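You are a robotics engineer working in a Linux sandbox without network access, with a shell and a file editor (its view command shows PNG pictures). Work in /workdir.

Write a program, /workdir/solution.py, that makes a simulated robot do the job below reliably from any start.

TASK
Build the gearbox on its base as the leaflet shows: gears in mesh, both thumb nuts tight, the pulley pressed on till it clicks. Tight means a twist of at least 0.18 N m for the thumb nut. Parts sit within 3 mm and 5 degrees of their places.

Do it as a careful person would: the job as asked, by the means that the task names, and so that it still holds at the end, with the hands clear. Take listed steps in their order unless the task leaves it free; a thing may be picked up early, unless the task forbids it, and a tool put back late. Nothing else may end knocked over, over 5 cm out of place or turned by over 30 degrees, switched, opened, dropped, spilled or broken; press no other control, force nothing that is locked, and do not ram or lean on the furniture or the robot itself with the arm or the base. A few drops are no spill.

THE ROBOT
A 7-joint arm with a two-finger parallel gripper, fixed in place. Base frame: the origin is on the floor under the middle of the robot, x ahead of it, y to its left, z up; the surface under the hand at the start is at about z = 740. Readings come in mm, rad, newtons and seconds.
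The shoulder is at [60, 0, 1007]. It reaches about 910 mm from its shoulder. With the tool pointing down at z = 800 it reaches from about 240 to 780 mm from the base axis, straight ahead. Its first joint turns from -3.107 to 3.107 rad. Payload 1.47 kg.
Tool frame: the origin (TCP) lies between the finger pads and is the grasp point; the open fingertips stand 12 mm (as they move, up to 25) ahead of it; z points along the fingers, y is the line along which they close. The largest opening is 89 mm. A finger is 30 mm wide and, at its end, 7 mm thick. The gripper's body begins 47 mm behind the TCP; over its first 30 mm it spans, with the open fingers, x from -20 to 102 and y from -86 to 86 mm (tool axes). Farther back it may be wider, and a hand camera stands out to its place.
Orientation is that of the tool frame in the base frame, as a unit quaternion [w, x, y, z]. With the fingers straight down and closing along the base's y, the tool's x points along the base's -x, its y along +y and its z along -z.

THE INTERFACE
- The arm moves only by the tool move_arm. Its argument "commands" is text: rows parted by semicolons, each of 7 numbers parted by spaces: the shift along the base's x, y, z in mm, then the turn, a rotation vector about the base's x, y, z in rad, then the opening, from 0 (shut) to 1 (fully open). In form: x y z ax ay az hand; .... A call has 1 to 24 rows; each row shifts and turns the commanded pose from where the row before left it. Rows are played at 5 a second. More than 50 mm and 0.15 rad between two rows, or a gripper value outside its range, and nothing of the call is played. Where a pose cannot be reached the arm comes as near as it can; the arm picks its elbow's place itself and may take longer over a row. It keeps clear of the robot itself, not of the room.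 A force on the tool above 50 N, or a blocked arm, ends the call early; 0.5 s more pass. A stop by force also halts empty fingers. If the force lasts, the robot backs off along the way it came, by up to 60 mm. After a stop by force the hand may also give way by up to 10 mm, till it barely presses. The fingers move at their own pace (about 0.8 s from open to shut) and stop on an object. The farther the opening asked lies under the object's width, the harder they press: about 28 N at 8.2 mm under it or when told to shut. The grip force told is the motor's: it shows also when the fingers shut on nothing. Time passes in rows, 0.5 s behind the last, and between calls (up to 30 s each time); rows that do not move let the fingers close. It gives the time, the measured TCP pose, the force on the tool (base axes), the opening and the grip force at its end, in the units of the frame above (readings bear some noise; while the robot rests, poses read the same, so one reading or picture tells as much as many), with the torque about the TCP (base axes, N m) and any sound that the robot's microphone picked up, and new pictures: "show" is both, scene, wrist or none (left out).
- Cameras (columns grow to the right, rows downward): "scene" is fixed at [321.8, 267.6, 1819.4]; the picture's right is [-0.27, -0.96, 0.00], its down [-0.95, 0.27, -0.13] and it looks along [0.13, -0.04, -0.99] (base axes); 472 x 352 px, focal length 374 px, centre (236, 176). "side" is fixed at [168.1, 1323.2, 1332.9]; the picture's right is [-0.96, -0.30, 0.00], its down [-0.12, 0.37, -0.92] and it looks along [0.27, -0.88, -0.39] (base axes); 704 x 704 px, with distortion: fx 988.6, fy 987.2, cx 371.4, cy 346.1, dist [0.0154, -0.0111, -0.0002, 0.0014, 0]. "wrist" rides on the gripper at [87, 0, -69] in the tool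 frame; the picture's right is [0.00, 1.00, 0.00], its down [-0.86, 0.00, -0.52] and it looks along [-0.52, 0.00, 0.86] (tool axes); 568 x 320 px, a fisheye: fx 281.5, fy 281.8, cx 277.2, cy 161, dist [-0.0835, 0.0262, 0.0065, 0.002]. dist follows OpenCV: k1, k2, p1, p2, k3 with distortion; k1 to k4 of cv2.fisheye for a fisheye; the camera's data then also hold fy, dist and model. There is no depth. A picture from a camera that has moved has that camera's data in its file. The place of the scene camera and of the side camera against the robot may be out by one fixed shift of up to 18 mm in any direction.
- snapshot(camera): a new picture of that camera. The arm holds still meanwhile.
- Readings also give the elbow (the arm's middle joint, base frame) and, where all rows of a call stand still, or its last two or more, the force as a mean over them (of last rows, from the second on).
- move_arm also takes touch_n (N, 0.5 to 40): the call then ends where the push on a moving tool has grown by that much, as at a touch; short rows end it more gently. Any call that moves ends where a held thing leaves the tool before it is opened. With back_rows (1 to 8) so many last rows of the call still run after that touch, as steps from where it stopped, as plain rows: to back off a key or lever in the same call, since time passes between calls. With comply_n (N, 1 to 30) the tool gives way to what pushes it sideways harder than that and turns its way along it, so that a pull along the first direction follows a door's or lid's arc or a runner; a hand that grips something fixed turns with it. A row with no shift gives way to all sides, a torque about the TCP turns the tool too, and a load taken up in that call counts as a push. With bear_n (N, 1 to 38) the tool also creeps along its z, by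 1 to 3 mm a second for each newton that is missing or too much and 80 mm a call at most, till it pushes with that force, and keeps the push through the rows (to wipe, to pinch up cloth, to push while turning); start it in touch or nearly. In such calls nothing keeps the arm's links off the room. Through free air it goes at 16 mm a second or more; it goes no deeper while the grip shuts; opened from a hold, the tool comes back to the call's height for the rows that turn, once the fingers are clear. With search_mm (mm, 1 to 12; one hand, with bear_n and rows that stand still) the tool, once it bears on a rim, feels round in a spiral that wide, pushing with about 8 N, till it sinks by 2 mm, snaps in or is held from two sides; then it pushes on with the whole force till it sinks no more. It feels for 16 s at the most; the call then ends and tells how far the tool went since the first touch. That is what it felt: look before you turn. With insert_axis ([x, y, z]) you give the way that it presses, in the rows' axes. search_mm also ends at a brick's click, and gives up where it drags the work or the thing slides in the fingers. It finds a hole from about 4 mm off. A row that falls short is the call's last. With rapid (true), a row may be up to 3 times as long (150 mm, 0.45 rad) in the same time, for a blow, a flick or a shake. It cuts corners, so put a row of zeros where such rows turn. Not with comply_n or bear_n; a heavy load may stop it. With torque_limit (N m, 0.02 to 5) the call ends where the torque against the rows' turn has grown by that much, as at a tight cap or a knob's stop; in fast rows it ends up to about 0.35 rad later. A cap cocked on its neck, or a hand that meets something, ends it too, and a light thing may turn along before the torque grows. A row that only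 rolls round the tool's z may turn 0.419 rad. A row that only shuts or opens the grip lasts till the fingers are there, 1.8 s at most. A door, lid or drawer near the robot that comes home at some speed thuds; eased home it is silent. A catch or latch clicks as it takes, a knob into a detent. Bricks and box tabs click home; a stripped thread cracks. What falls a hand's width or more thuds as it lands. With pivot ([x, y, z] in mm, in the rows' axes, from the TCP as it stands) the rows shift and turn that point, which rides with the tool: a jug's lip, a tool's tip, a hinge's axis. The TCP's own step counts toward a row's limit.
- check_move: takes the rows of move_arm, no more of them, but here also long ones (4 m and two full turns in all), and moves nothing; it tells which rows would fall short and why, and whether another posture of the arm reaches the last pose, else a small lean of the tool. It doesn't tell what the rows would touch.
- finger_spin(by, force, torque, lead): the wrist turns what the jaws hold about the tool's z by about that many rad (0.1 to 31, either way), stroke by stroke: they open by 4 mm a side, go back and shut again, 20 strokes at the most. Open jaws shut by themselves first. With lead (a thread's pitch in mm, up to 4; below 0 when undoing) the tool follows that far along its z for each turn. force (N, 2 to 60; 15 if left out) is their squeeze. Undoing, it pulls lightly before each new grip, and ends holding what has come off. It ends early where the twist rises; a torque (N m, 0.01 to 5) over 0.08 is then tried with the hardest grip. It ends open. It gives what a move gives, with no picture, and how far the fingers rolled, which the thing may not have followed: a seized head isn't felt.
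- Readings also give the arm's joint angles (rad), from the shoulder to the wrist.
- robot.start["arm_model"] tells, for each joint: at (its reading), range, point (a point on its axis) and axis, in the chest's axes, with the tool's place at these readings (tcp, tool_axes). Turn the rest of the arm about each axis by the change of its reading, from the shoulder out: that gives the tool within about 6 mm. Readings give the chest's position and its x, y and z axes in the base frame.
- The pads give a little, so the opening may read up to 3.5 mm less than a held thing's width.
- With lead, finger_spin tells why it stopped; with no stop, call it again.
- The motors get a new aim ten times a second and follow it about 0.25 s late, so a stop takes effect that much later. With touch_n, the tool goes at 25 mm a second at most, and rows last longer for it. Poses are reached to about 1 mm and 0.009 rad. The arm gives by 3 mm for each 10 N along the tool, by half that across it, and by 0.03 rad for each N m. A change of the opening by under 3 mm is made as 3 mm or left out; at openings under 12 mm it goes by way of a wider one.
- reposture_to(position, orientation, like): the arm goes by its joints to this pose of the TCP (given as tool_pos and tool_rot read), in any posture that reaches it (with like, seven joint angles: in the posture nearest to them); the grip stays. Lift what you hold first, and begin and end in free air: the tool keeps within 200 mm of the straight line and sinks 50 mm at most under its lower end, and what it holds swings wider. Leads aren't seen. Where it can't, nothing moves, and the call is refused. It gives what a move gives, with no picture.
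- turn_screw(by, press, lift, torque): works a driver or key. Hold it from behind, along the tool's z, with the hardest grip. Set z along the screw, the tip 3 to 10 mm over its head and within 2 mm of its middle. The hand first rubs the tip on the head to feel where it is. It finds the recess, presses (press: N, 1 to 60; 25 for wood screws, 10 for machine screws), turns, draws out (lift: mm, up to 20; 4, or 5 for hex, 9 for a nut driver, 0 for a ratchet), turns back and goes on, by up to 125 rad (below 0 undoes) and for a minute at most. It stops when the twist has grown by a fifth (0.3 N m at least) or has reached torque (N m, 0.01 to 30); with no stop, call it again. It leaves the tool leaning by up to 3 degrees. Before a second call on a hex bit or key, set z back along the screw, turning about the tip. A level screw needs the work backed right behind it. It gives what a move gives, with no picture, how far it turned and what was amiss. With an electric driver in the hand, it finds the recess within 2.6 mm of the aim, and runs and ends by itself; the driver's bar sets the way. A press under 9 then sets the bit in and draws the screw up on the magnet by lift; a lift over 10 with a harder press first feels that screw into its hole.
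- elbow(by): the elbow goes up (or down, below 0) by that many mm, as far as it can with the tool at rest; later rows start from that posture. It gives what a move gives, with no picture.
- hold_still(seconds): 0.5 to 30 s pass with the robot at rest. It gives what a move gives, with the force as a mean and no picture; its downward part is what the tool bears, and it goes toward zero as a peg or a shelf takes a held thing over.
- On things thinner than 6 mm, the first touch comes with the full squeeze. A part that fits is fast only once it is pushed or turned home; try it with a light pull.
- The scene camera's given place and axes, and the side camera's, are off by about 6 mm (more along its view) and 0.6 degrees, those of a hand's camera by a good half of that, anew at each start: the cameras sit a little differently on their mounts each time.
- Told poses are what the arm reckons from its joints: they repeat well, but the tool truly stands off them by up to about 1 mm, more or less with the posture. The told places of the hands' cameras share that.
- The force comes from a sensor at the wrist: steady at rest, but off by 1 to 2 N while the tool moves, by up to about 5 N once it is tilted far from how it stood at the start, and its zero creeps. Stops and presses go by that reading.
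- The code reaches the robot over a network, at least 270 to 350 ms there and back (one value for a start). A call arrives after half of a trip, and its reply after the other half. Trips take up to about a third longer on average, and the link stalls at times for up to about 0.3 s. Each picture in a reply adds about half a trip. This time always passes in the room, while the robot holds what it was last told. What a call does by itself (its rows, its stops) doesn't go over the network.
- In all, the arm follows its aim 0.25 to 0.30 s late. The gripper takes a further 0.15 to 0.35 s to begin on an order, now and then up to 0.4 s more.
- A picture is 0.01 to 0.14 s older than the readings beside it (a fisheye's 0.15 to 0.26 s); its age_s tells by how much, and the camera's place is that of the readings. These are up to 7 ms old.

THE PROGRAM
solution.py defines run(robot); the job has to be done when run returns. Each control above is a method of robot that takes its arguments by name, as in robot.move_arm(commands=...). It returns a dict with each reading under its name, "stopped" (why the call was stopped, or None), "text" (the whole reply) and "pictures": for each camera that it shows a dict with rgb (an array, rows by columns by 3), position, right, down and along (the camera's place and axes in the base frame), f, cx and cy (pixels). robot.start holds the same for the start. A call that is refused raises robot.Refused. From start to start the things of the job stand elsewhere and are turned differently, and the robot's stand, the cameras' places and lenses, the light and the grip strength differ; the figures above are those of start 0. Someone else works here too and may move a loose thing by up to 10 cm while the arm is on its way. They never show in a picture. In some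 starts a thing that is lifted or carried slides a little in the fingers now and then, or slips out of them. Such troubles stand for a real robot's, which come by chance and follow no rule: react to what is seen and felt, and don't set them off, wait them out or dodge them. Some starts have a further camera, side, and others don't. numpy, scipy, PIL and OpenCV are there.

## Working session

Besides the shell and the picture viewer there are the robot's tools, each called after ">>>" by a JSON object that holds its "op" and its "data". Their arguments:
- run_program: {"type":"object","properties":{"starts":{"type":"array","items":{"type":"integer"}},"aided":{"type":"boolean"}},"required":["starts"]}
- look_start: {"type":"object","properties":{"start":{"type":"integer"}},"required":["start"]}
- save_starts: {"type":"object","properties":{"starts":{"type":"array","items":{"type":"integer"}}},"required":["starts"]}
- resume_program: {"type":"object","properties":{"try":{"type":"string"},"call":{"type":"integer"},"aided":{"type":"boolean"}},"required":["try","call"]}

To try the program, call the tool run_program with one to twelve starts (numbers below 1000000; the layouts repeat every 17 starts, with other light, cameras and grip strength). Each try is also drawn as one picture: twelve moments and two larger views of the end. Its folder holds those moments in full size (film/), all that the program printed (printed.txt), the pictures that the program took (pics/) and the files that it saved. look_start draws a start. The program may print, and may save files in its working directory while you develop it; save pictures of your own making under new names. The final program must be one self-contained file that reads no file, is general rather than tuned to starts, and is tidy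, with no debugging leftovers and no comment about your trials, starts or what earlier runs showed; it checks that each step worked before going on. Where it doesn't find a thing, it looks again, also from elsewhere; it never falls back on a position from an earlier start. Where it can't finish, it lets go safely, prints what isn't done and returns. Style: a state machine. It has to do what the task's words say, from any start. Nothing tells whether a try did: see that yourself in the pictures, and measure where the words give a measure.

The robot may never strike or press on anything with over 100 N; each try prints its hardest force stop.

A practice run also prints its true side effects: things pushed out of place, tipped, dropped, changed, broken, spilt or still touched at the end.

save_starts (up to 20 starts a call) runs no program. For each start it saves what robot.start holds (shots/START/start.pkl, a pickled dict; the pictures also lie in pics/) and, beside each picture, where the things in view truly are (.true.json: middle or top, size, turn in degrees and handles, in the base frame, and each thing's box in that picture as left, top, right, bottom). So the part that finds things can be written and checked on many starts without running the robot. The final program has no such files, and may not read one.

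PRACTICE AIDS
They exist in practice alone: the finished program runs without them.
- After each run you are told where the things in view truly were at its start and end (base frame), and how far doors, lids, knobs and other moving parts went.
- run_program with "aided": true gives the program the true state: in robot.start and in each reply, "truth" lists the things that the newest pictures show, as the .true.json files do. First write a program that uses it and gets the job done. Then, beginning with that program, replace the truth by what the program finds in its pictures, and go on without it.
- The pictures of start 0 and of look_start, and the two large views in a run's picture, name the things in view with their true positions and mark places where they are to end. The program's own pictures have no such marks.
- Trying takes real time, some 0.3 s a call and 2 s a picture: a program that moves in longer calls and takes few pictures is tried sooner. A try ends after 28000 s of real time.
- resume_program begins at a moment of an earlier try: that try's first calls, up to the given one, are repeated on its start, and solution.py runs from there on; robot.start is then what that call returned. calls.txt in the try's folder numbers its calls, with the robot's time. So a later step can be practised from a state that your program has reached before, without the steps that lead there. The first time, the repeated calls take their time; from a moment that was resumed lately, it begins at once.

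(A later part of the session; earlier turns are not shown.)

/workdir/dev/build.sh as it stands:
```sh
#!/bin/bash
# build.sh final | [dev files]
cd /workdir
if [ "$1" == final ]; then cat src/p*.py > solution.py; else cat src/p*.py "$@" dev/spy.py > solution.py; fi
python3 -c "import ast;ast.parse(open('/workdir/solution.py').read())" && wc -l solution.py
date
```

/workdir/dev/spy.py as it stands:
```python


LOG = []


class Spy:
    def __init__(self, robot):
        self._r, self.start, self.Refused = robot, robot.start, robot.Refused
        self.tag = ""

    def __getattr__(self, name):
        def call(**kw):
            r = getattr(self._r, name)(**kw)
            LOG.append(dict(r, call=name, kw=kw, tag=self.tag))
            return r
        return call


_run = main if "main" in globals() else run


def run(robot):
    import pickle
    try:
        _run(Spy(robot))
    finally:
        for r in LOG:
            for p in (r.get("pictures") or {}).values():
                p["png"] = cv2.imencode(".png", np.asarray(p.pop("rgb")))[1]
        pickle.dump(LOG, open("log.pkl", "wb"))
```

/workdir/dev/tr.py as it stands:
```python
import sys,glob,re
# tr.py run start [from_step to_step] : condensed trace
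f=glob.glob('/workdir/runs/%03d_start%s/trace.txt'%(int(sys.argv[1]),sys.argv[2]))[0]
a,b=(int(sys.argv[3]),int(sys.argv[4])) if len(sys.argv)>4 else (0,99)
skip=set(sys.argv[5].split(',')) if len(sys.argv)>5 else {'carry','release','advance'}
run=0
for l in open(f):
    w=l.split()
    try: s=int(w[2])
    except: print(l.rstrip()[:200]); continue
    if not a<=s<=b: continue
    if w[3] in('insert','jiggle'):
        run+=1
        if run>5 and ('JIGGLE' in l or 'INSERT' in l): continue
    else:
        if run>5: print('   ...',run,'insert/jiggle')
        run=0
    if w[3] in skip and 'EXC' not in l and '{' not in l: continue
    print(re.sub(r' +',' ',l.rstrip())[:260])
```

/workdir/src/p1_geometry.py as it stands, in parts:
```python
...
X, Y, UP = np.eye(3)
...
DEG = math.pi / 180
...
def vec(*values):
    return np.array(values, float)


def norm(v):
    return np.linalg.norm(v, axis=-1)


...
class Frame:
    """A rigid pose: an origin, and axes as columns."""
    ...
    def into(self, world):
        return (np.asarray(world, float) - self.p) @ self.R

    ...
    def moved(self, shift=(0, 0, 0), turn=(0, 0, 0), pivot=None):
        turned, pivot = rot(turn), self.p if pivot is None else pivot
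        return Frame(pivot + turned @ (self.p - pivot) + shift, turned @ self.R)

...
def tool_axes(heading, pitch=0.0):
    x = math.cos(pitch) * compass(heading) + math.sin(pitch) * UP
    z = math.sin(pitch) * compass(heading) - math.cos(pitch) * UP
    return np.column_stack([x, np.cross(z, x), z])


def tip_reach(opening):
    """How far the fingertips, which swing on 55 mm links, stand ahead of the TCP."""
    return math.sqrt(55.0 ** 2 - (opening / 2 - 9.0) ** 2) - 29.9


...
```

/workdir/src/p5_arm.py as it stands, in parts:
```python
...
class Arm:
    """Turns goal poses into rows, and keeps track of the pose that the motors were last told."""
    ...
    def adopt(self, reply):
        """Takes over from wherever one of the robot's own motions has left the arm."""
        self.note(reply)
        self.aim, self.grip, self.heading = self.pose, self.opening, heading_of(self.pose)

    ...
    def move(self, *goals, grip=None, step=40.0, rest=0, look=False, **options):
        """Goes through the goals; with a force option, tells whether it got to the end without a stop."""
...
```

```bash
cd /workdir
cat > dev/exp6.py <<'E'


def main(robot):
    a = Arm(robot)
    out = open("trace.txt", "w", buffering=1)
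    T = [t for t in robot.start["truth"]]
    a.move(Frame(vec(470, 50, 1020), tool_axes(0, 25 * DEG)))
    j0 = a.reply["joint angles"]
    a.adopt(robot.elbow(by=300))
    print(j0, a.reply["joint angles"], a.reply["elbow"], file=out)
    a.move(Frame(vec(500, 200, 1000), tool_axes(0, 25 * DEG)), look=True)
    T = list({tuple(t["centre"]): t for t in T + a.reply["truth"]}.values())
    C = np.array([t["centre"] for t in T], float)
    B = [vec(*t["centre"]) for t in T if t["name"] == "flange bearing" and t["tilt"] == 0 and np.sort(norm((C - t["centre"])[:, :2]))[1] > 44
         and norm(vec(*t["centre"][:2])) < 720]
    for c in (B * 3)[:5]:
        g = Frame(c + UP * (tip_reach(28) + 0.5), tool_axes(math.pi / 2))
        a.move(g.moved(UP * 120), g.moved(UP * 40), grip=38, look=True)
        near = lambda p: min((t for t in a.reply["truth"] if t["name"] == "flange bearing"), key=lambda t: norm(vec(*t["centre"]) - p))
        if norm(vec(*near(c)["centre"]) - c) > 2:
            print("moved", vec(*near(c)["centre"]) - c, file=out)
            a.move(g.moved(UP * 120))
            continue
        a.move(g, step=10)
        a.move(grip=0)
        held = a.pose.into(c)
        for way in ([g.moved(UP * 120), g.moved((0, -250, 120))], [g.moved(UP * 120), g.moved(UP * 20)]):
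            a.move(*way, step=25, look=True, torque_limit=5)
            t = near(a.pose.out(held))
            print(np.round(a.pose.into(t["centre"]) - held, 1), t["tilt"], a.opening, a.reply["stopped"] or "", a.reply.get("heard") or "", end=" | ", file=out)
        print(file=out)
        a.move(g.moved(UP * 1), step=6)
        a.move(grip=38)
        a.move(g.moved(UP * 120))
E
dev/build.sh dev/exp6.py
```

```text
1797 solution.py
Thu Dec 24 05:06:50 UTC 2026
```

>>> {"op": "run_program", "data": {"starts": [1,2,3,4,5,6,8,9,10,12,13,14], "aided": true}}

```text
start 1: the program ran to its end; ended at 110 s after 44 calls; force stops 0; side effects: none; picture: runs/016_start1/film.png
truly, at the start (base frame, mm): flange bearing middle [510.0, 380.0, 757.0], turned -90.0 degrees; flange bearing middle [642.0, 454.0, 746.0], turned 112.0 degrees; flange bearing middle [523.0, 308.0, 757.0], turned -155.0 degrees; flange bearing middle [568.0, 320.0, 757.0], turned -90.0 degrees; flange bearing middle [510.0, 260.0, 757.0], turned -90.0 degrees; flange bearing middle [581.0, 225.0, 757.0], turned 36.0 degrees; pinion shaft middle [701.0, 443.0, 779.0], turned 146.0 degrees; plain shaft middle [692.0, 320.0, 787.0], turned -90.0 degrees; hex shaft middle [692.0, 260.0, 794.0], turned -90.0 degrees; double gear middle [530.0, -132.0, 763.0], turned -90.0 degrees; wide spacer middle [642.0, -318.0, 746.0], turned -140.0 degrees; output gear middle [547.0, -243.0, 763.0], turned 86.0 degrees; narrow spacer middle [692.0, -204.0, 757.0], turned -90.0 degrees; long standoff middle [692.0, -108.0, 775.0], turned -90.0 degrees; long standoff middle [692.0, -156.0, 775.0], turned -90.0 degrees; bearing plate middle [620.0, -180.0, 764.0], turned -90.0 degrees
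truly, at the end (base frame, mm): flange bearing middle [511.0, 381.0, 757.0], turned -90.0 degrees; flange bearing middle [642.0, 454.0, 746.0], turned 112.0 degrees; flange bearing middle [523.0, 308.0, 757.0], turned -156.0 degrees; flange bearing middle [568.0, 320.0, 757.0], turned -90.0 degrees; flange bearing middle [510.0, 260.0, 757.0], turned -90.0 degrees; flange bearing middle [582.0, 226.0, 757.0], turned 36.0 degrees; pinion shaft middle [701.0, 443.0, 779.0], turned 146.0 degrees; plain shaft middle [692.0, 320.0, 787.0], turned -90.0 degrees; hex shaft middle [692.0, 260.0, 794.0], turned -90.0 degrees; double gear middle [530.0, -132.0, 763.0], turned -90.0 degrees; wide spacer middle [642.0, -318.0, 746.0], turned -140.0 degrees; output gear middle [547.0, -243.0, 763.0], turned 86.0 degrees; narrow spacer middle [692.0, -204.0, 757.0], turned -90.0 degrees; long standoff middle [692.0, -108.0, 775.0], turned -90.0 degrees; long standoff middle [692.0, -156.0, 775.0], turned -90.0 degrees; bearing plate middle [620.0, -180.0, 764.0], turned -90.0 degrees

start 2: the program ran to its end; ended at 107 s after 44 calls; force stops 0; side effects: none; picture: runs/016_start2/film.png
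truly, at the start (base frame, mm): flange bearing middle [701.0, 454.0, 746.0], turned -91.0 degrees; flange bearing middle [619.0, 446.0, 746.0], turned 178.0 degrees; flange bearing middle [510.0, 320.0, 757.0], turned -90.0 degrees; flange bearing middle [568.0, 320.0, 757.0], turned -90.0 degrees; flange bearing middle [510.0, 260.0, 757.0], turned -90.0 degrees; flange bearing middle [568.0, 260.0, 757.0], turned -90.0 degrees; pinion shaft middle [649.0, 321.0, 790.0], turned -76.0 degrees; plain shaft middle [692.0, 320.0, 787.0], turned -90.0 degrees; hex shaft middle [692.0, 260.0, 794.0], turned -90.0 degrees; double gear middle [512.0, -90.0, 763.0], turned -118.0 degrees; wide spacer middle [454.0, -229.0, 746.0], turned -140.0 degrees; output gear middle [755.0, -228.0, 752.0], turned 77.0 degrees; narrow spacer middle [692.0, -204.0, 757.0], turned -90.0 degrees; long standoff middle [692.0, -108.0, 775.0], turned -90.0 degrees; long standoff middle [564.0, -149.0, 775.0], turned 115.0 degrees; bearing plate middle [620.0, -180.0, 764.0], turned -90.0 degrees
truly, at the end (base frame, mm): flange bearing middle [701.0, 454.0, 746.0], turned -91.0 degrees; flange bearing middle [619.0, 446.0, 746.0], turned 178.0 degrees; flange bearing middle [510.0, 319.0, 757.0], turned -90.0 degrees; flange bearing middle [569.0, 319.0, 757.0], turned -90.0 degrees; flange bearing middle [510.0, 261.0, 757.0], turned -90.0 degrees; flange bearing middle [569.0, 260.0, 757.0], turned -90.0 degrees; pinion shaft middle [649.0, 321.0, 790.0], turned -76.0 degrees; plain shaft middle [692.0, 320.0, 787.0], turned -90.0 degrees; hex shaft middle [692.0, 260.0, 794.0], turned -90.0 degrees; double gear middle [512.0, -90.0, 763.0], turned -118.0 degrees; wide spacer middle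 [454.0, -229.0, 746.0], turned -140.0 degrees; output gear middle [755.0, -228.0, 752.0], turned 77.0 degrees; narrow spacer middle [692.0, -204.0, 757.0], turned -90.0 degrees; long standoff middle [692.0, -108.0, 775.0], turned -90.0 degrees; long standoff middle [564.0, -149.0, 775.0], turned 115.0 degrees; bearing plate middle [620.0, -180.0, 764.0], turned -90.0 degrees

start 3: the program ran to its end; ended at 109 s after 44 calls; force stops 0; side effects: none; picture: runs/016_start3/film.png
truly, at the start (base frame, mm): flange bearing middle [509.0, 469.0, 757.0], turned -67.0 degrees; flange bearing middle [530.0, 355.0, 757.0], turned -139.0 degrees; flange bearing middle [506.0, 419.0, 757.0], turned 10.0 degrees; flange bearing middle [589.0, 352.0, 757.0], turned 2.0 degrees; flange bearing middle [615.0, 278.0, 757.0], turned -59.0 degrees; flange bearing middle [562.0, 481.0, 751.0], turned 83.0 degrees; pinion shaft middle [563.0, 294.0, 790.0], turned -177.0 degrees; plain shaft middle [692.0, 370.0, 787.0], turned -90.0 degrees; hex shaft middle [692.0, 310.0, 794.0], turned -90.0 degrees; double gear middle [533.0, -43.0, 763.0], turned -50.0 degrees; wide spacer middle [603.0, -256.0, 746.0], turned -31.0 degrees; output gear middle [523.0, -208.0, 763.0], turned 85.0 degrees; narrow spacer middle [563.0, -115.0, 757.0], turned 110.0 degrees; long standoff middle [673.0, -31.0, 775.0], turned -58.0 degrees; long standoff middle [692.0, -106.0, 775.0], turned -90.0 degrees; bearing plate middle [620.0, -130.0, 764.0], turned -90.0 degrees
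truly, at the end (base frame, mm): flange bearing middle [510.0, 469.0, 757.0], turned -67.0 degrees; flange bearing middle [544.0, 16.0, 746.0], turned 161.0 degrees; flange bearing middle [507.0, 382.0, 757.0], turned 8.0 degrees; flange bearing middle [590.0, 352.0, 757.0], turned 2.0 degrees; flange bearing middle [615.0, 278.0, 757.0], turned -59.0 degrees; flange bearing middle [562.0, 481.0, 751.0], turned 83.0 degrees; pinion shaft middle [563.0, 294.0, 790.0], turned -177.0 degrees; plain shaft middle [692.0, 370.0, 787.0], turned -90.0 degrees; hex shaft middle [692.0, 310.0, 794.0], turned -90.0 degrees; double gear middle [533.0, -43.0, 763.0], turned -50.0 degrees; wide spacer middle [603.0, -256.0, 746.0], turned -31.0 degrees; output gear middle [523.0, -208.0, 763.0], turned 85.0 degrees; narrow spacer middle [563.0, -115.0, 757.0], turned 110.0 degrees; long standoff middle [673.0, -31.0, 775.0], turned -58.0 degrees; long standoff middle [692.0, -106.0, 775.0], turned -90.0 degrees; bearing plate middle [620.0, -130.0, 764.0], turned -90.0 degrees

start 4: the program ran to its end; ended at 110 s after 44 calls; force stops 0; side effects: none; picture: runs/016_start4/film.png
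truly, at the start (base frame, mm): flange bearing middle [482.0, 550.0, 746.0], turned 29.0 degrees; flange bearing middle [539.0, 537.0, 746.0], turned -43.0 degrees; flange bearing middle [652.0, 550.0, 746.0], turned -106.0 degrees; flange bearing middle [518.0, 420.0, 757.0], turned -90.0 degrees; flange bearing middle [456.0, 434.0, 757.0], turned -33.0 degrees; flange bearing middle [581.0, 354.0, 757.0], turned -134.0 degrees; pinion shaft middle [642.0, 480.0, 791.0], turned -90.0 degrees; plain shaft middle [642.0, 420.0, 787.0], turned -90.0 degrees; hex shaft middle [642.0, 360.0, 794.0], turned -90.0 degrees; double gear middle [480.0, -32.0, 763.0], turned -90.0 degrees; wide spacer middle [629.0, -204.0, 746.0], turned -40.0 degrees; output gear middle [466.0, -210.0, 752.0], turned 26.0 degrees; narrow spacer middle [642.0, -104.0, 757.0], turned -90.0 degrees; long standoff middle [642.0, -8.0, 775.0], turned -90.0 degrees; long standoff middle [456.0, 51.0, 747.0], turned 1.0 degrees; bearing plate middle [570.0, -80.0, 764.0], turned -90.0 degrees
truly, at the end (base frame, mm): flange bearing middle [482.0, 550.0, 746.0], turned 29.0 degrees; flange bearing middle [539.0, 537.0, 746.0], turned -43.0 degrees; flange bearing middle [652.0, 550.0, 746.0], turned -106.0 degrees; flange bearing middle [517.0, 420.0, 757.0], turned -98.0 degrees; flange bearing middle [457.0, 434.0, 757.0], turned -35.0 degrees; flange bearing middle [581.0, 355.0, 757.0], turned -134.0 degrees; pinion shaft middle [642.0, 480.0, 791.0], turned -90.0 degrees; plain shaft middle [642.0, 420.0, 787.0], turned -90.0 degrees; hex shaft middle [642.0, 360.0, 794.0], turned -93.0 degrees; double gear middle [480.0, -32.0, 763.0], turned -90.0 degrees; wide spacer middle [629.0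, -204.0, 746.0], turned -40.0 degrees; output gear middle [466.0, -210.0, 752.0], turned 26.0 degrees; narrow spacer middle [642.0, -104.0, 757.0], turned -90.0 degrees; long standoff middle [642.0, -8.0, 775.0], turned -90.0 degrees; long standoff middle [456.0, 51.0, 747.0], turned 1.0 degrees; bearing plate middle [570.0, -80.0, 764.0], turned -90.0 degrees

start 5: the program ran to its end; ended at 99 s after 39 calls; force stops 0; side effects: none; picture: runs/016_start5/film.png
truly, at the start (base frame, mm): flange bearing middle [599.0, 399.0, 757.0], turned -15.0 degrees; flange bearing middle [534.0, 415.0, 757.0], turned -79.0 degrees; flange bearing middle [465.0, 351.0, 757.0], turned -85.0 degrees; flange bearing middle [523.0, 356.0, 757.0], turned -85.0 degrees; flange bearing middle [470.0, 291.0, 757.0], turned -85.0 degrees; flange bearing middle [528.0, 296.0, 757.0], turned -85.0 degrees; pinion shaft middle [482.0, 403.0, 790.0], turned 130.0 degrees; plain shaft middle [647.0, 366.0, 787.0], turned -85.0 degrees; hex shaft middle [652.0, 306.0, 794.0], turned -85.0 degrees; double gear middle [471.0, -31.0, 763.0], turned 61.0 degrees; wide spacer middle [569.0, -284.0, 746.0], turned -61.0 degrees; output gear middle [490.0, -226.0, 763.0], turned -141.0 degrees; narrow spacer middle [619.0, -148.0, 757.0], turned 169.0 degrees; long standoff middle [504.0, -147.0, 775.0], turned 25.0 degrees; long standoff middle [639.0, -5.0, 747.0], turned -6.0 degrees; bearing plate middle [570.0, -130.0, 764.0], turned -90.0 degrees
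truly, at the end (base frame, mm): flange bearing middle [599.0, 399.0, 757.0], turned -15.0 degrees; flange bearing middle [519.0, 329.0, 757.0], turned -4.0 degrees; flange bearing middle [465.0, 352.0, 757.0], turned -84.0 degrees; flange bearing middle [524.0, 357.0, 757.0], turned -82.0 degrees; flange bearing middle [464.0, 293.0, 757.0], turned -81.0 degrees; flange bearing middle [529.0, 298.0, 757.0], turned -88.0 degrees; pinion shaft middle [464.0, 465.0, 758.0], turned -131.0 degrees; plain shaft middle [647.0, 366.0, 787.0], turned -85.0 degrees; hex shaft middle [652.0, 306.0, 794.0], turned -85.0 degrees; double gear middle [471.0, -31.0, 763.0], turned 61.0 degrees; wide spacer middle [569.0, -284.0, 746.0], turned -61.0 degrees; output gear middle [490.0, -226.0, 763.0], turned -141.0 degrees; narrow spacer middle [619.0, -148.0, 757.0], turned 169.0 degrees; long standoff middle [504.0, -147.0, 775.0], turned 25.0 degrees; long standoff middle [639.0, -5.0, 747.0], turned -6.0 degrees; bearing plate middle [570.0, -130.0, 764.0], turned -90.0 degrees

start 6: the program ran to its end; ended at 105 s after 46 calls; force stops 0; side effects: none; picture: runs/016_start6/film.png
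truly, at the start (base frame, mm): flange bearing middle [635.0, 453.0, 746.0], turned -145.0 degrees; flange bearing middle [588.0, 278.0, 757.0], turned -79.0 degrees; flange bearing middle [460.0, 320.0, 757.0], turned -90.0 degrees; flange bearing middle [581.0, 331.0, 757.0], turned 89.0 degrees; flange bearing middle [535.0, 248.0, 757.0], turned -152.0 degrees; flange bearing middle [494.0, 456.0, 746.0], turned 161.0 degrees; pinion shaft middle [642.0, 380.0, 791.0], turned -90.0 degrees; plain shaft middle [642.0, 320.0, 787.0], turned -90.0 degrees; hex shaft middle [642.0, 260.0, 794.0], turned -90.0 degrees; double gear middle [456.0, -116.0, 763.0], turned -30.0 degrees; wide spacer middle [702.0, -301.0, 746.0], turned 50.0 degrees; output gear middle [466.0, -264.0, 763.0], turned 6.0 degrees; narrow spacer middle [642.0, -204.0, 757.0], turned -90.0 degrees; long standoff middle [642.0, -108.0, 775.0], turned -90.0 degrees; long standoff middle [642.0, -156.0, 775.0], turned -90.0 degrees; bearing plate middle [570.0, -180.0, 764.0], turned -90.0 degrees
truly, at the end (base frame, mm): flange bearing middle [635.0, 453.0, 746.0], turned -145.0 degrees; flange bearing middle [588.0, 278.0, 757.0], turned -80.0 degrees; flange bearing middle [460.0, 320.0, 757.0], turned -90.0 degrees; flange bearing middle [581.0, 330.0, 757.0], turned 88.0 degrees; flange bearing middle [536.0, 249.0, 757.0], turned -152.0 degrees; flange bearing middle [494.0, 456.0, 746.0], turned 161.0 degrees; pinion shaft middle [642.0, 380.0, 791.0], turned -90.0 degrees; plain shaft middle [642.0, 320.0, 787.0], turned -90.0 degrees; hex shaft middle [642.0, 260.0, 794.0], turned -90.0 degrees; double gear middle [456.0, -116.0, 763.0], turned -30.0 degrees; wide spacer middle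 [702.0, -301.0, 746.0], turned 50.0 degrees; output gear middle [466.0, -264.0, 763.0], turned 6.0 degrees; narrow spacer middle [642.0, -204.0, 757.0], turned -90.0 degrees; long standoff middle [642.0, -108.0, 775.0], turned -90.0 degrees; long standoff middle [642.0, -156.0, 775.0], turned -90.0 degrees; bearing plate middle [570.0, -180.0, 764.0], turned -90.0 degrees

start 8: the program ran to its end; ended at 93 s after 38 calls; force stops 0; side effects: none; picture: runs/016_start8/film.png
truly, at the start (base frame, mm): flange bearing middle [638.0, 238.0, 757.0], turned -137.0 degrees; flange bearing middle [588.0, 257.0, 757.0], turned -176.0 degrees; flange bearing middle [642.0, 329.0, 757.0], turned -94.0 degrees; flange bearing middle [576.0, 163.0, 752.0], turned 47.0 degrees; flange bearing middle [526.0, 247.0, 757.0], turned -96.0 degrees; flange bearing middle [518.0, 295.0, 757.0], turned 164.0 degrees; pinion shaft middle [692.0, 330.0, 791.0], turned -90.0 degrees; plain shaft middle [692.0, 270.0, 787.0], turned -90.0 degrees; hex shaft middle [692.0, 210.0, 794.0], turned -90.0 degrees; double gear middle [520.0, -137.0, 763.0], turned -127.0 degrees; wide spacer middle [714.0, -355.0, 746.0], turned -6.0 degrees; output gear middle [597.0, -383.0, 752.0], turned 44.0 degrees; narrow spacer middle [672.0, -141.0, 757.0], turned -104.0 degrees; long standoff middle [514.0, -236.0, 775.0], turned -175.0 degrees; long standoff middle [680.0, -195.0, 775.0], turned -93.0 degrees; bearing plate middle [607.0, -216.0, 764.0], turned -93.0 degrees
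truly, at the end (base frame, mm): flange bearing middle [638.0, 238.0, 757.0], turned -139.0 degrees; flange bearing middle [587.0, 258.0, 757.0], turned -176.0 degrees; flange bearing middle [642.0, 329.0, 757.0], turned -94.0 degrees; flange bearing middle [576.0, 163.0, 752.0], turned 47.0 degrees; flange bearing middle [594.0, 319.0, 757.0], turned -106.0 degrees; flange bearing middle [517.0, 296.0, 757.0], turned 164.0 degrees; pinion shaft middle [692.0, 330.0, 791.0], turned -90.0 degrees; plain shaft middle [692.0, 270.0, 787.0], turned -90.0 degrees; hex shaft middle [692.0, 210.0, 794.0], turned -90.0 degrees; double gear middle [520.0, -137.0, 763.0], turned -127.0 degrees; wide spacer middle [714.0, -355.0, 746.0], turned -6.0 degrees; output gear middle [597.0, -383.0, 752.0], turned 44.0 degrees; narrow spacer middle [672.0, -141.0, 757.0], turned -104.0 degrees; long standoff middle [514.0, -236.0, 775.0], turned -175.0 degrees; long standoff middle [680.0, -195.0, 775.0], turned -93.0 degrees; bearing plate middle [607.0, -216.0, 764.0], turned -93.0 degrees

start 9: the program ran to its end; ended at 109 s after 44 calls; force stops 0; side effects: none; picture: runs/016_start9/film.png
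truly, at the start (base frame, mm): flange bearing middle [473.0, 397.0, 746.0], turned -160.0 degrees; flange bearing middle [413.0, 251.0, 757.0], turned 152.0 degrees; flange bearing middle [407.0, 352.0, 757.0], turned 94.0 degrees; flange bearing middle [470.0, 266.0, 757.0], turned -89.0 degrees; flange bearing middle [596.0, 380.0, 749.0], turned -89.0 degrees; flange bearing middle [475.0, 171.0, 757.0], turned 165.0 degrees; pinion shaft middle [530.0, 374.0, 779.0], turned 97.0 degrees; plain shaft middle [594.0, 268.0, 787.0], turned -89.0 degrees; hex shaft middle [595.0, 208.0, 794.0], turned -89.0 degrees; double gear middle [430.0, -182.0, 763.0], turned -90.0 degrees; wide spacer middle [438.0, -328.0, 757.0], turned -86.0 degrees; output gear middle [576.0, -371.0, 752.0], turned -175.0 degrees; narrow spacer middle [592.0, -272.0, 757.0], turned -21.0 degrees; long standoff middle [578.0, -135.0, 775.0], turned 160.0 degrees; long standoff middle [592.0, -206.0, 775.0], turned -90.0 degrees; bearing plate middle [520.0, -230.0, 764.0], turned -90.0 degrees
truly, at the end (base frame, mm): flange bearing middle [473.0, 397.0, 746.0], turned -160.0 degrees; flange bearing middle [413.0, 251.0, 757.0], turned 153.0 degrees; flange bearing middle [408.0, 353.0, 757.0], turned 95.0 degrees; flange bearing middle [470.0, 266.0, 757.0], turned -89.0 degrees; flange bearing middle [596.0, 380.0, 749.0], turned -89.0 degrees; flange bearing middle [476.0, 170.0, 757.0], turned 166.0 degrees; pinion shaft middle [530.0, 374.0, 779.0], turned 97.0 degrees; plain shaft middle [594.0, 268.0, 787.0], turned -89.0 degrees; hex shaft middle [595.0, 208.0, 794.0], turned -89.0 degrees; double gear middle [430.0, -182.0, 763.0], turned -90.0 degrees; wide spacer middle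 [438.0, -328.0, 757.0], turned -86.0 degrees; output gear middle [576.0, -371.0, 752.0], turned -175.0 degrees; narrow spacer middle [592.0, -272.0, 757.0], turned -21.0 degrees; long standoff middle [578.0, -135.0, 775.0], turned 160.0 degrees; long standoff middle [592.0, -206.0, 775.0], turned -90.0 degrees; bearing plate middle [520.0, -230.0, 764.0], turned -90.0 degrees

start 10: the program ran to its end; ended at 110 s after 44 calls; force stops 0; side effects: none; picture: runs/016_start10/film.png
truly, at the start (base frame, mm): flange bearing middle [460.0, 330.0, 757.0], turned -90.0 degrees; flange bearing middle [597.0, 380.0, 751.0], turned -135.0 degrees; flange bearing middle [460.0, 270.0, 757.0], turned -90.0 degrees; flange bearing middle [586.0, 222.0, 757.0], turned -179.0 degrees; flange bearing middle [456.0, 164.0, 753.0], turned 70.0 degrees; flange bearing middle [518.0, 210.0, 757.0], turned -90.0 degrees; pinion shaft middle [470.0, 378.0, 779.0], turned -98.0 degrees; plain shaft middle [642.0, 270.0, 787.0], turned -90.0 degrees; hex shaft middle [642.0, 210.0, 794.0], turned -90.0 degrees; double gear middle [468.0, -147.0, 763.0], turned -110.0 degrees; wide spacer middle [459.0, -348.0, 749.0], turned 179.0 degrees; output gear middle [388.0, -302.0, 752.0], turned 177.0 degrees; narrow spacer middle [642.0, -254.0, 757.0], turned -90.0 degrees; long standoff middle [469.0, -251.0, 775.0], turned 168.0 degrees; long standoff middle [642.0, -206.0, 775.0], turned -90.0 degrees; bearing plate middle [570.0, -230.0, 764.0], turned -90.0 degrees
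truly, at the end (base frame, mm): flange bearing middle [461.0, 330.0, 757.0], turned -90.0 degrees; flange bearing middle [597.0, 380.0, 751.0], turned -135.0 degrees; flange bearing middle [460.0, 270.0, 757.0], turned -94.0 degrees; flange bearing middle [586.0, 222.0, 757.0], turned -179.0 degrees; flange bearing middle [456.0, 164.0, 753.0], turned 71.0 degrees; flange bearing middle [518.0, 209.0, 757.0], turned -90.0 degrees; pinion shaft middle [470.0, 378.0, 779.0], turned -98.0 degrees; plain shaft middle [642.0, 270.0, 787.0], turned -90.0 degrees; hex shaft middle [642.0, 210.0, 794.0], turned -90.0 degrees; double gear middle [468.0, -147.0, 763.0], turned -110.0 degrees; wide spacer middle [459.0, -348.0, 749.0], turned 179.0 degrees; output gear middle [388.0, -302.0, 752.0], turned 177.0 degrees; narrow spacer middle [642.0, -254.0, 757.0], turned -90.0 degrees; long standoff middle [469.0, -251.0, 775.0], turned 168.0 degrees; long standoff middle [642.0, -206.0, 775.0], turned -90.0 degrees; bearing plate middle [570.0, -230.0, 764.0], turned -90.0 degrees

start 12: the program ran to its end; ended at 96 s after 38 calls; force stops 0; side effects: none; picture: runs/016_start12/film.png
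truly, at the start (base frame, mm): flange bearing middle [657.0, 316.0, 757.0], turned -90.0 degrees; flange bearing middle [514.0, 396.0, 746.0], turned -136.0 degrees; flange bearing middle [516.0, 267.0, 757.0], turned -92.0 degrees; flange bearing middle [591.0, 322.0, 757.0], turned -43.0 degrees; flange bearing middle [539.0, 160.0, 753.0], turned 1.0 degrees; flange bearing middle [573.0, 206.0, 757.0], turned -92.0 degrees; pinion shaft middle [574.0, 371.0, 779.0], turned 93.0 degrees; plain shaft middle [698.0, 262.0, 787.0], turned -92.0 degrees; hex shaft middle [697.0, 202.0, 794.0], turned -92.0 degrees; double gear middle [513.0, -162.0, 763.0], turned 124.0 degrees; wide spacer middle [630.0, -367.0, 746.0], turned 80.0 degrees; output gear middle [489.0, -287.0, 763.0], turned 95.0 degrees; narrow spacer middle [571.0, -239.0, 757.0], turned -85.0 degrees; long standoff middle [692.0, -132.0, 775.0], turned -118.0 degrees; long standoff middle [692.0, -206.0, 775.0], turned -90.0 degrees; bearing plate middle [620.0, -230.0, 764.0], turned -90.0 degrees
truly, at the end (base frame, mm): flange bearing middle [657.0, 316.0, 757.0], turned -90.0 degrees; flange bearing middle [514.0, 396.0, 746.0], turned -137.0 degrees; flange bearing middle [516.0, 267.0, 757.0], turned -92.0 degrees; flange bearing middle [535.0, 313.0, 757.0], turned -40.0 degrees; flange bearing middle [539.0, 160.0, 753.0], turned 2.0 degrees; flange bearing middle [573.0, 206.0, 757.0], turned -97.0 degrees; pinion shaft middle [574.0, 371.0, 779.0], turned 93.0 degrees; plain shaft middle [698.0, 262.0, 787.0], turned -92.0 degrees; hex shaft middle [697.0, 202.0, 794.0], turned -92.0 degrees; double gear middle [513.0, -162.0, 763.0], turned 124.0 degrees; wide spacer middle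 [630.0, -367.0, 746.0], turned 80.0 degrees; output gear middle [489.0, -287.0, 763.0], turned 95.0 degrees; narrow spacer middle [571.0, -239.0, 757.0], turned -85.0 degrees; long standoff middle [692.0, -132.0, 775.0], turned -118.0 degrees; long standoff middle [692.0, -206.0, 775.0], turned -90.0 degrees; bearing plate middle [620.0, -230.0, 764.0], turned -90.0 degrees

start 13: the program ran to its end; ended at 113 s after 44 calls; force stops 0; side effects: none; picture: runs/016_start13/film.png
truly, at the start (base frame, mm): flange bearing middle [494.0, 324.0, 757.0], turned 74.0 degrees; flange bearing middle [495.0, 404.0, 746.0], turned -23.0 degrees; flange bearing middle [460.0, 270.0, 757.0], turned -90.0 degrees; flange bearing middle [561.0, 295.0, 757.0], turned 178.0 degrees; flange bearing middle [460.0, 210.0, 757.0], turned -90.0 degrees; flange bearing middle [518.0, 210.0, 757.0], turned -90.0 degrees; pinion shaft middle [642.0, 330.0, 791.0], turned -90.0 degrees; plain shaft middle [642.0, 270.0, 787.0], turned -90.0 degrees; hex shaft middle [642.0, 210.0, 794.0], turned -90.0 degrees; double gear middle [478.0, -168.0, 763.0], turned -94.0 degrees; wide spacer middle [430.0, -372.0, 746.0], turned -8.0 degrees; output gear middle [690.0, -334.0, 752.0], turned -104.0 degrees; narrow spacer middle [634.0, -251.0, 757.0], turned -94.0 degrees; long standoff middle [641.0, -155.0, 775.0], turned -94.0 degrees; long standoff middle [633.0, -190.0, 775.0], turned -42.0 degrees; bearing plate middle [564.0, -222.0, 764.0], turned -94.0 degrees
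truly, at the end (base frame, mm): flange bearing middle [494.0, 324.0, 757.0], turned 73.0 degrees; flange bearing middle [495.0, 404.0, 746.0], turned -23.0 degrees; flange bearing middle [460.0, 271.0, 757.0], turned -90.0 degrees; flange bearing middle [561.0, 295.0, 757.0], turned 177.0 degrees; flange bearing middle [460.0, 210.0, 757.0], turned -90.0 degrees; flange bearing middle [518.0, 210.0, 757.0], turned -90.0 degrees; pinion shaft middle [642.0, 330.0, 791.0], turned -90.0 degrees; plain shaft middle [642.0, 270.0, 787.0], turned -90.0 degrees; hex shaft middle [642.0, 210.0, 794.0], turned -90.0 degrees; double gear middle [478.0, -168.0, 763.0], turned -94.0 degrees; wide spacer middle [430.0, -372.0, 746.0], turned -8.0 degrees; output gear middle [690.0, -334.0, 752.0], turned -104.0 degrees; narrow spacer middle [634.0, -251.0, 757.0], turned -94.0 degrees; long standoff middle [641.0, -155.0, 775.0], turned -94.0 degrees; long standoff middle [633.0, -190.0, 775.0], turned -42.0 degrees; bearing plate middle [564.0, -222.0, 764.0], turned -94.0 degrees

start 14: the program ran to its end; ended at 110 s after 44 calls; force stops 0; side effects: none; picture: runs/016_start14/film.png
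truly, at the start (base frame, mm): flange bearing middle [594.0, 352.0, 746.0], turned -135.0 degrees; flange bearing middle [457.0, 312.0, 757.0], turned 67.0 degrees; flange bearing middle [468.0, 252.0, 757.0], turned 129.0 degrees; flange bearing middle [518.0, 220.0, 757.0], turned -90.0 degrees; flange bearing middle [459.0, 183.0, 757.0], turned 149.0 degrees; flange bearing middle [533.0, 350.0, 746.0], turned 177.0 degrees; pinion shaft middle [532.0, 134.0, 790.0], turned -47.0 degrees; plain shaft middle [642.0, 220.0, 787.0], turned -90.0 degrees; hex shaft middle [642.0, 160.0, 794.0], turned -90.0 degrees; double gear middle [456.0, -205.0, 763.0], turned -97.0 degrees; wide spacer middle [700.0, -340.0, 746.0], turned 60.0 degrees; output gear middle [684.0, -423.0, 752.0], turned 30.0 degrees; narrow spacer middle [627.0, -307.0, 757.0], turned 169.0 degrees; long standoff middle [642.0, -184.0, 775.0], turned 102.0 degrees; long standoff middle [642.0, -256.0, 775.0], turned -90.0 degrees; bearing plate middle [570.0, -280.0, 764.0], turned -90.0 degrees
truly, at the end (base frame, mm): flange bearing middle [594.0, 353.0, 746.0], turned -135.0 degrees; flange bearing middle [456.0, 313.0, 757.0], turned 67.0 degrees; flange bearing middle [468.0, 252.0, 757.0], turned 128.0 degrees; flange bearing middle [517.0, 220.0, 757.0], turned -90.0 degrees; flange bearing middle [458.0, 183.0, 757.0], turned 149.0 degrees; flange bearing middle [533.0, 350.0, 746.0], turned 177.0 degrees; pinion shaft middle [532.0, 134.0, 790.0], turned -47.0 degrees; plain shaft middle [642.0, 220.0, 787.0], turned -90.0 degrees; hex shaft middle [642.0, 160.0, 794.0], turned -90.0 degrees; double gear middle [456.0, -205.0, 763.0], turned -97.0 degrees; wide spacer middle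 [700.0, -340.0, 746.0], turned 60.0 degrees; output gear middle [684.0, -423.0, 752.0], turned 30.0 degrees; narrow spacer middle [627.0, -307.0, 757.0], turned 169.0 degrees; long standoff middle [642.0, -184.0, 775.0], turned 102.0 degrees; long standoff middle [642.0, -256.0, 775.0], turned -90.0 degrees; bearing plate middle [570.0, -280.0, 764.0], turned -90.0 degrees
```

```bash
cd /workdir; for s in 1 2 3 4 5 6 8 9 10 12 13 14; do echo "== $s"; sed -E 's/ +/ /g; s/0\.//g; s/ 2[78]\.[0-9] //g' runs/016_start$s/trace.txt | cut -c1-330 | sed -E '1s/^[^]]*\]//' | tr '\n' '/'; echo; done
```

```text
== 1
 [122, -524, 017, 2.529, -082, 709, 192] [-41.0, -11.0, 1287.1]/[-1 -2 -7] 0| [ 4 4 -3] 0| /[-5 -2 -1. ] 0| [-1 4 -8] 0| /[-3 -6 -7] 0| [-1  -7] 0| /[-1 5 -9] 0| [ 7  -6] 0| /[7 1.1  ] 0| [ 4 1.4 -9] 0| /
== 2
 [279, -532, -124, 2.534, -202, 71, 284] [-38.1, -35.0, 1285.9]/[-2 6 -3] 0| [ 3 -4 -3] 0| /[6  3] 0| [ 5 6 -7] 0| /[-2 -2 -3] 1| [ 7 -1 -5] 1| /[ 1 - -2] 1| [- 6 -6] 0| /[-2 8 -1. ] 0| [-9 9 -6] 0| /
== 3
 [136, -531, 007, 2.539, -091, 703, 197] [-42.1, -14.1, 1286.0]/[ 4 -4 -1. ] 0| [-2 8 -6] 0| /[-91 13.2 132.1] 180 0 stopped in row 17: the held thing left the tool; the commanded pose is now the measured one thud | [-2.4 58.7 21] 0 0 | /[ 41.6 6 12 ] 0 0 stopped in row 9: the held thing left the tool; the commanded pose is now the measured one thud | [-36.6 7 19.7] 0 0 | /[-2 5 -1. ] 0| [7 1  ] 0| /[ 2 2 -6] 0| [ 3 1 -8] 1| /
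== 4
 [504, -56, -33, 2.527, -37, 745, 403] [-39, -72, 1282.1]/[ 9 3 -1. ] 0| [ 4 -4 19.9] 0 0 stopped in row 17: the held thing left the tool; the commanded pose is now the measured one | /[ 8 -7 -3] 0| [ 7 -4 -9] 1| /[254.3 8.6 103. ] 0 0 | [4.4 9.1 3.2] 0 0 | /[ 1.3 -1.2 -2] 0| [ 6 -1.4 -7] 0| /[- 5 74.3] 0 0 stopped in row 4: the held thing left the tool; the commanded pose is now the measured one | [-4 6 19.2] 0 0 | /
== 5
 [087, -532, 052, 2.539, -049, 702, 169] [-42.9, -6.0, 1285.9]/[- 1 -1] 0| [ 1  -7] 0| /[ 1 1 -4] 0| [ 21.8 -4.8 119.9] 0 0 stopped in row 5: the held thing left the tool; the commanded pose is now the measured one thud | /[-1 2 -8] 0| [ 1 -2 -4] 0| /[1.6 3 2.2] 0| [ 1.7 -2 2.1] 0| /moved [-6. 2. ]/
== 6
 [2.494, -1.883, -389, 2.056, -1.541, 2.707, -3.063] [305.9, -169, 962.9]/[ 2 1.5 -1.1] 0| [ 1 1.2 -6] 0| /[ 2 -4 -1. ] 0| [ 5 -4 -5] 0| /[-4 -2 -2] 0| [ 6 1 -4] 0| /[ 2 -2 -1. ] 0| [ 4 -1 -8] 0| /[-4 1 4] 0 0 | [-1. -9 5] 0 0 | /
== 8
 [26, -529, -106, 2.536, -182, 709, 271] [-38.0, -32.0, 1285.9]/[ 1. -1 -6] 0| [ 6 - -7] 0| /[ 9 -9 -8] 0| [ 2 -1.2 -5] 0| /moved [-8. 48. ]/[ 7 2 -3] 0| [- -1 -2] 0| /[-2 -1 -2] 0| [- 2 -8] 0| /
== 9
 [098, -534, 044, 2.534, -052, 709, 173] [-43.9, -8.0, 1285.8]/[-1.2 1.2 -7] 1| [-1.1 1.2 -5] 1| /[-7 4 -1.1] 0| [-5 8 -1] 0| /[ 4 7 -1.3] 0| [ 1 2 -1.2] 0| /[-3 2 -8] 0| [-6 4 -2] 0| /[-3 -4 -2] 0| [-6 3 -1. ] 0| /
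== 10
 [017, -527, 117, 2.534, 003, 7, 131] [-42.9, 4.0, 1286.1]/[ 1 -1.4 -3] 1| [-2 -1.1 -3] 1| /[1 5 2] 0| [ 2 7 -5] 0| /[ 1 -5 -3] 0| [  1 -2] 0| /[ 1 -3 -3] 0| [-1 5 -4] 0| /[1   ] 0| [ 6 -6 1] 0| /
== 12
 [323, -532, -164, 2.525, -23, 723, 302] [-36.1, -49, 1286.1]/[ 5 2 -1] 1| [ 5 -1 -1. ] 0| /[ 3 3 -5] 0| [-2 -1 -1. ] 0| /moved [-56. -9. ]/[-6 -7 -3] 0| [-3 - 1.7] 0| /[3 2 3] 0| [ 6 -1 4] 0| /
== 13
 [03, -531, 106, 2.538, -003, 698, 136] [-43.1, 1.9, 1286.0]/[ 4 -1 -8] 0| [-1 -4 1] 0| /[  -3 -9] 0| [-6 -5 -9] 0| /[ 3 -4 -2] 0| [ 5 -3 -1. ] 0| /[ 5 -3 -6] 0| [ 2 5 -4] 0| /[ 2 -2 -3] 0| [  -3 -9] 0| /
== 14
 [-157, -545, 281, 2.534, 147, 703, 028] [-44.9, 31.0, 1284.0]/[ 1.1 -2 -1. ] 0| [ 5 -6 -1.1] 0| /[-2 -5 -2] 0| [ 5 -8 -9] 0| /[ 2 - -9] 0| [ 4 -1.2 -1. ] 0| /[ 3 -9 -1.1] 1| [ 6 -1.1 -5] 1| /[ 3 2 -4] 1| [ 3 -8 -6] 1| /
```

```bash
cd /workdir; cat > /tmp/a.py <<'E'
import pickle,sys,math
for s in range(17):
    r=pickle.load(open('/workdir/shots/%d/start.pkl'%s,'rb')); print(s,r['tool_pos'],r['tool_rot'],r['joint angles'])
L=pickle.load(open('/workdir/runs/016_start6/log.pkl','rb'))
for i,r in list(enumerate(L))[:6]+list(enumerate(L))[-9:-2]:
    print(i,r['call'],r['tool_pos'],r['joint angles'],r['opening'],r['finger_force'],r['stopped'])
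print(L[0]['text'][:300])
for s in (3,4,5):
  L=pickle.load(open('/workdir/runs/016_start%d/log.pkl'%s,'rb'))
  for i,r in enumerate(L):
    if r['opening']<5 and L[i-1]['opening']>5: print(s,i,L[i-1]['time'],L[i-1]['tool_pos'],L[i-1]['opening'],r['time'],r['tool_pos'],r['opening'],(r['stopped'] or '')[:30])
E
python3 /tmp/a.py
```

```text
0 [457.6, -69.5, 1074.7] [0.0, -0.001, 1.0, 0.0] [-1.674, -0.77, 1.03, 1.95, 0.639, 1.639, 2.389]
1 [340.7, 363.3, 1038.9] [0.0, 0.0, 1.0, 0.0] [0.901, -0.068, 0.01, 1.909, 0.002, 1.3, -2.231]
2 [278.0, 434.5, 991.9] [0.0, -0.001, 1.0, 0.0] [1.105, 0.038, 0.0, 1.923, 0.0, 1.18, -2.037]
3 [222.6, 348.2, 1013.9] [0.0, 0.0, 1.0, 0.0] [1.154, -0.314, -0.017, 2.225, -0.005, 1.23, -2.004]
4 [461.4, 38.7, 1050.6] [0.001, 0.001, 1.0, 0.001] [1.543, -0.747, -1.044, 2.025, -0.628, 1.553, -2.485]
5 [417.4, 332.6, 1070.8] [0.0, 0.0, 1.0, 0.0] [0.719, 0.031, 0.031, 1.707, -0.002, 1.403, -2.391]
6 [452.8, -19.1, 1066.6] [0.0, 0.0, 1.0, 0.0] [1.379, -0.761, -0.993, 2.009, -0.616, 1.604, -2.625]
7 [510.2, -30.6, 1049.3] [0.0, 0.0, 1.0, -0.001] [1.532, -0.599, -1.253, 1.876, -0.569, 1.492, -2.749]
8 [256.9, 430.2, 1031.8] [0.0, -0.001, 1.0, 0.001] [1.114, -0.021, 0.026, 1.88, 0.0, 1.281, -2.002]
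9 [412.1, 339.7, 1052.2] [0.0, 0.0, 1.0, -0.001] [0.738, 0.033, 0.03, 1.758, -0.002, 1.353, -2.374]
10 [319.7, 310.6, 1027.0] [0.0, -0.001, 1.0, 0.0] [0.852, -0.248, 0.021, 2.128, 0.005, 1.262, -2.274]
11 [349.0, 403.5, 1079.6] [0.001, 0.0, 1.0, 0.0] [0.908, 0.061, 0.044, 1.648, -0.003, 1.433, -2.189]
12 [481.4, -232.0, 984.5] [0.0, 0.001, 1.0, 0.0] [-0.255, 0.028, -0.251, 1.958, 0.007, 1.157, 2.634]
13 [223.7, 318.9, 1034.9] [0.0, -0.001, 1.0, 0.0] [1.035, -0.41, 0.051, 2.246, 0.021, 1.304, -2.065]
14 [460.8, -47.5, 1036.9] [0.0, 0.0, 1.0, -0.001] [-1.634, -0.84, 1.068, 2.049, 0.709, 1.581, 2.402]
15 [445.9, -140.9, 1061.0] [0.0, 0.0, 1.0, -0.001] [-0.831, -0.257, 0.421, 2.014, 0.105, 1.363, 2.698]
16 [407.6, 219.7, 1076.4] [0.0, 0.0, 1.0, 0.0] [1.037, -0.253, -0.41, 1.967, -0.101, 1.408, -2.487]
0 move_arm [458.3, 4.1, 1050.1] [2.461, -1.873, -0.412, 2.058, -1.522, 2.672, -3.061] 88.8 0.0 None
1 move_arm [458.2, 4.0, 1049.7] [2.494, -1.887, -0.386, 2.059, -1.545, 2.705, -3.06] 88.8 0.0 None
2 elbow [458.0, 4.1, 1049.4] [2.494, -1.883, -0.389, 2.056, -1.541, 2.707, -3.063] 88.8 0.1 None
3 move_arm [458.0, 4.1, 1049.4] [2.494, -1.883, -0.389, 2.056, -1.541, 2.707, -3.063] 88.8 0.0 None
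4 move_arm [458.0, 4.1, 1049.4] [2.494, -1.883, -0.389, 2.056, -1.541, 2.707, -3.063] 38.4 0.0 None
5 move_arm [458.0, 4.1, 1049.4] [2.494, -1.883, -0.389, 2.056, -1.541, 2.707, -3.063] 38.4 0.0 None
37 move_arm [534.5, 248.0, 902.4] [2.604, -1.534, -1.241, 1.766, -1.464, 1.887, -0.319] 37.5 0.1 None
38 move_arm [501.2, 421.8, 893.5] [3.06, -1.227, -1.59, 1.433, -1.229, 1.6, -0.218] 37.5 0.1 None
39 move_arm [502.0, 422.4, 883.8] [3.061, -1.21, -1.634, 1.442, -1.204, 1.559, -0.215] 37.5 0.1 None
40 move_arm [502.0, 422.4, 883.9] [3.061, -1.21, -1.634, 1.442, -1.204, 1.557, -0.215] 0.0 21.8 None
41 move_arm [501.7, 422.6, 884.3] [3.06, -1.243, -1.599, 1.44, -1.241, 1.587, -0.206] 0.0 21.7 None
42 move_arm [502.5, 423.4, 884.4] [3.063, -1.222, -1.62, 1.436, -1.22, 1.569, -0.211] 0.0 22.3 None
43 move_arm [503.5, 423.1, 877.7] [3.06, -1.234, -1.627, 1.442, -1.222, 1.557, -0.204] 0.0 21.2 None
time: 2.8
tool_pos: [458.3, 4.1, 1050.1]
tool_rot: [0.064, -0.5, 0.863, -0.035]
contact_force: [-0.1, -0.1, -0.2]
torque: [0.02, -0.03, -0.01]
opening: 88.8
finger_force: 0.0
joint angles: [2.461, -1.873, -0.412, 2.058, -1.522, 2.672, -3.061]
elbow: [302.2, -168.9, 965.9]
out of reach, approached as
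3 15 38.9 [529.6, 354.5, 781.9] 28.1 43.1 [529.9, 105.6, 903.0] 0.0 stopped in row 17: the held th
3 23 58.3 [505.6, 419.0, 782.2] 28.1 60.9 [505.5, 340.6, 902.3] 0.0 stopped in row 9: the held thi
4 8 23.5 [517.1, 170.0, 903.5] 27.9 27.7 [517.9, 420.3, 802.4] 0.0 stopped in row 17: the held th
4 22 57.6 [585.3, 357.3, 795.4] 39.1 59.5 [588.1, 357.7, 799.7] 0.0 
4 39 99.2 [456.3, 433.7, 782.7] 27.9 100.7 [456.0, 433.7, 857.0] 0.0 stopped in row 4: the held thi
5 16 42.4 [534.2, 164.5, 902.6] 28.2 44.4 [533.8, 275.8, 902.9] 0.0 stopped in row 5: the held thi
```

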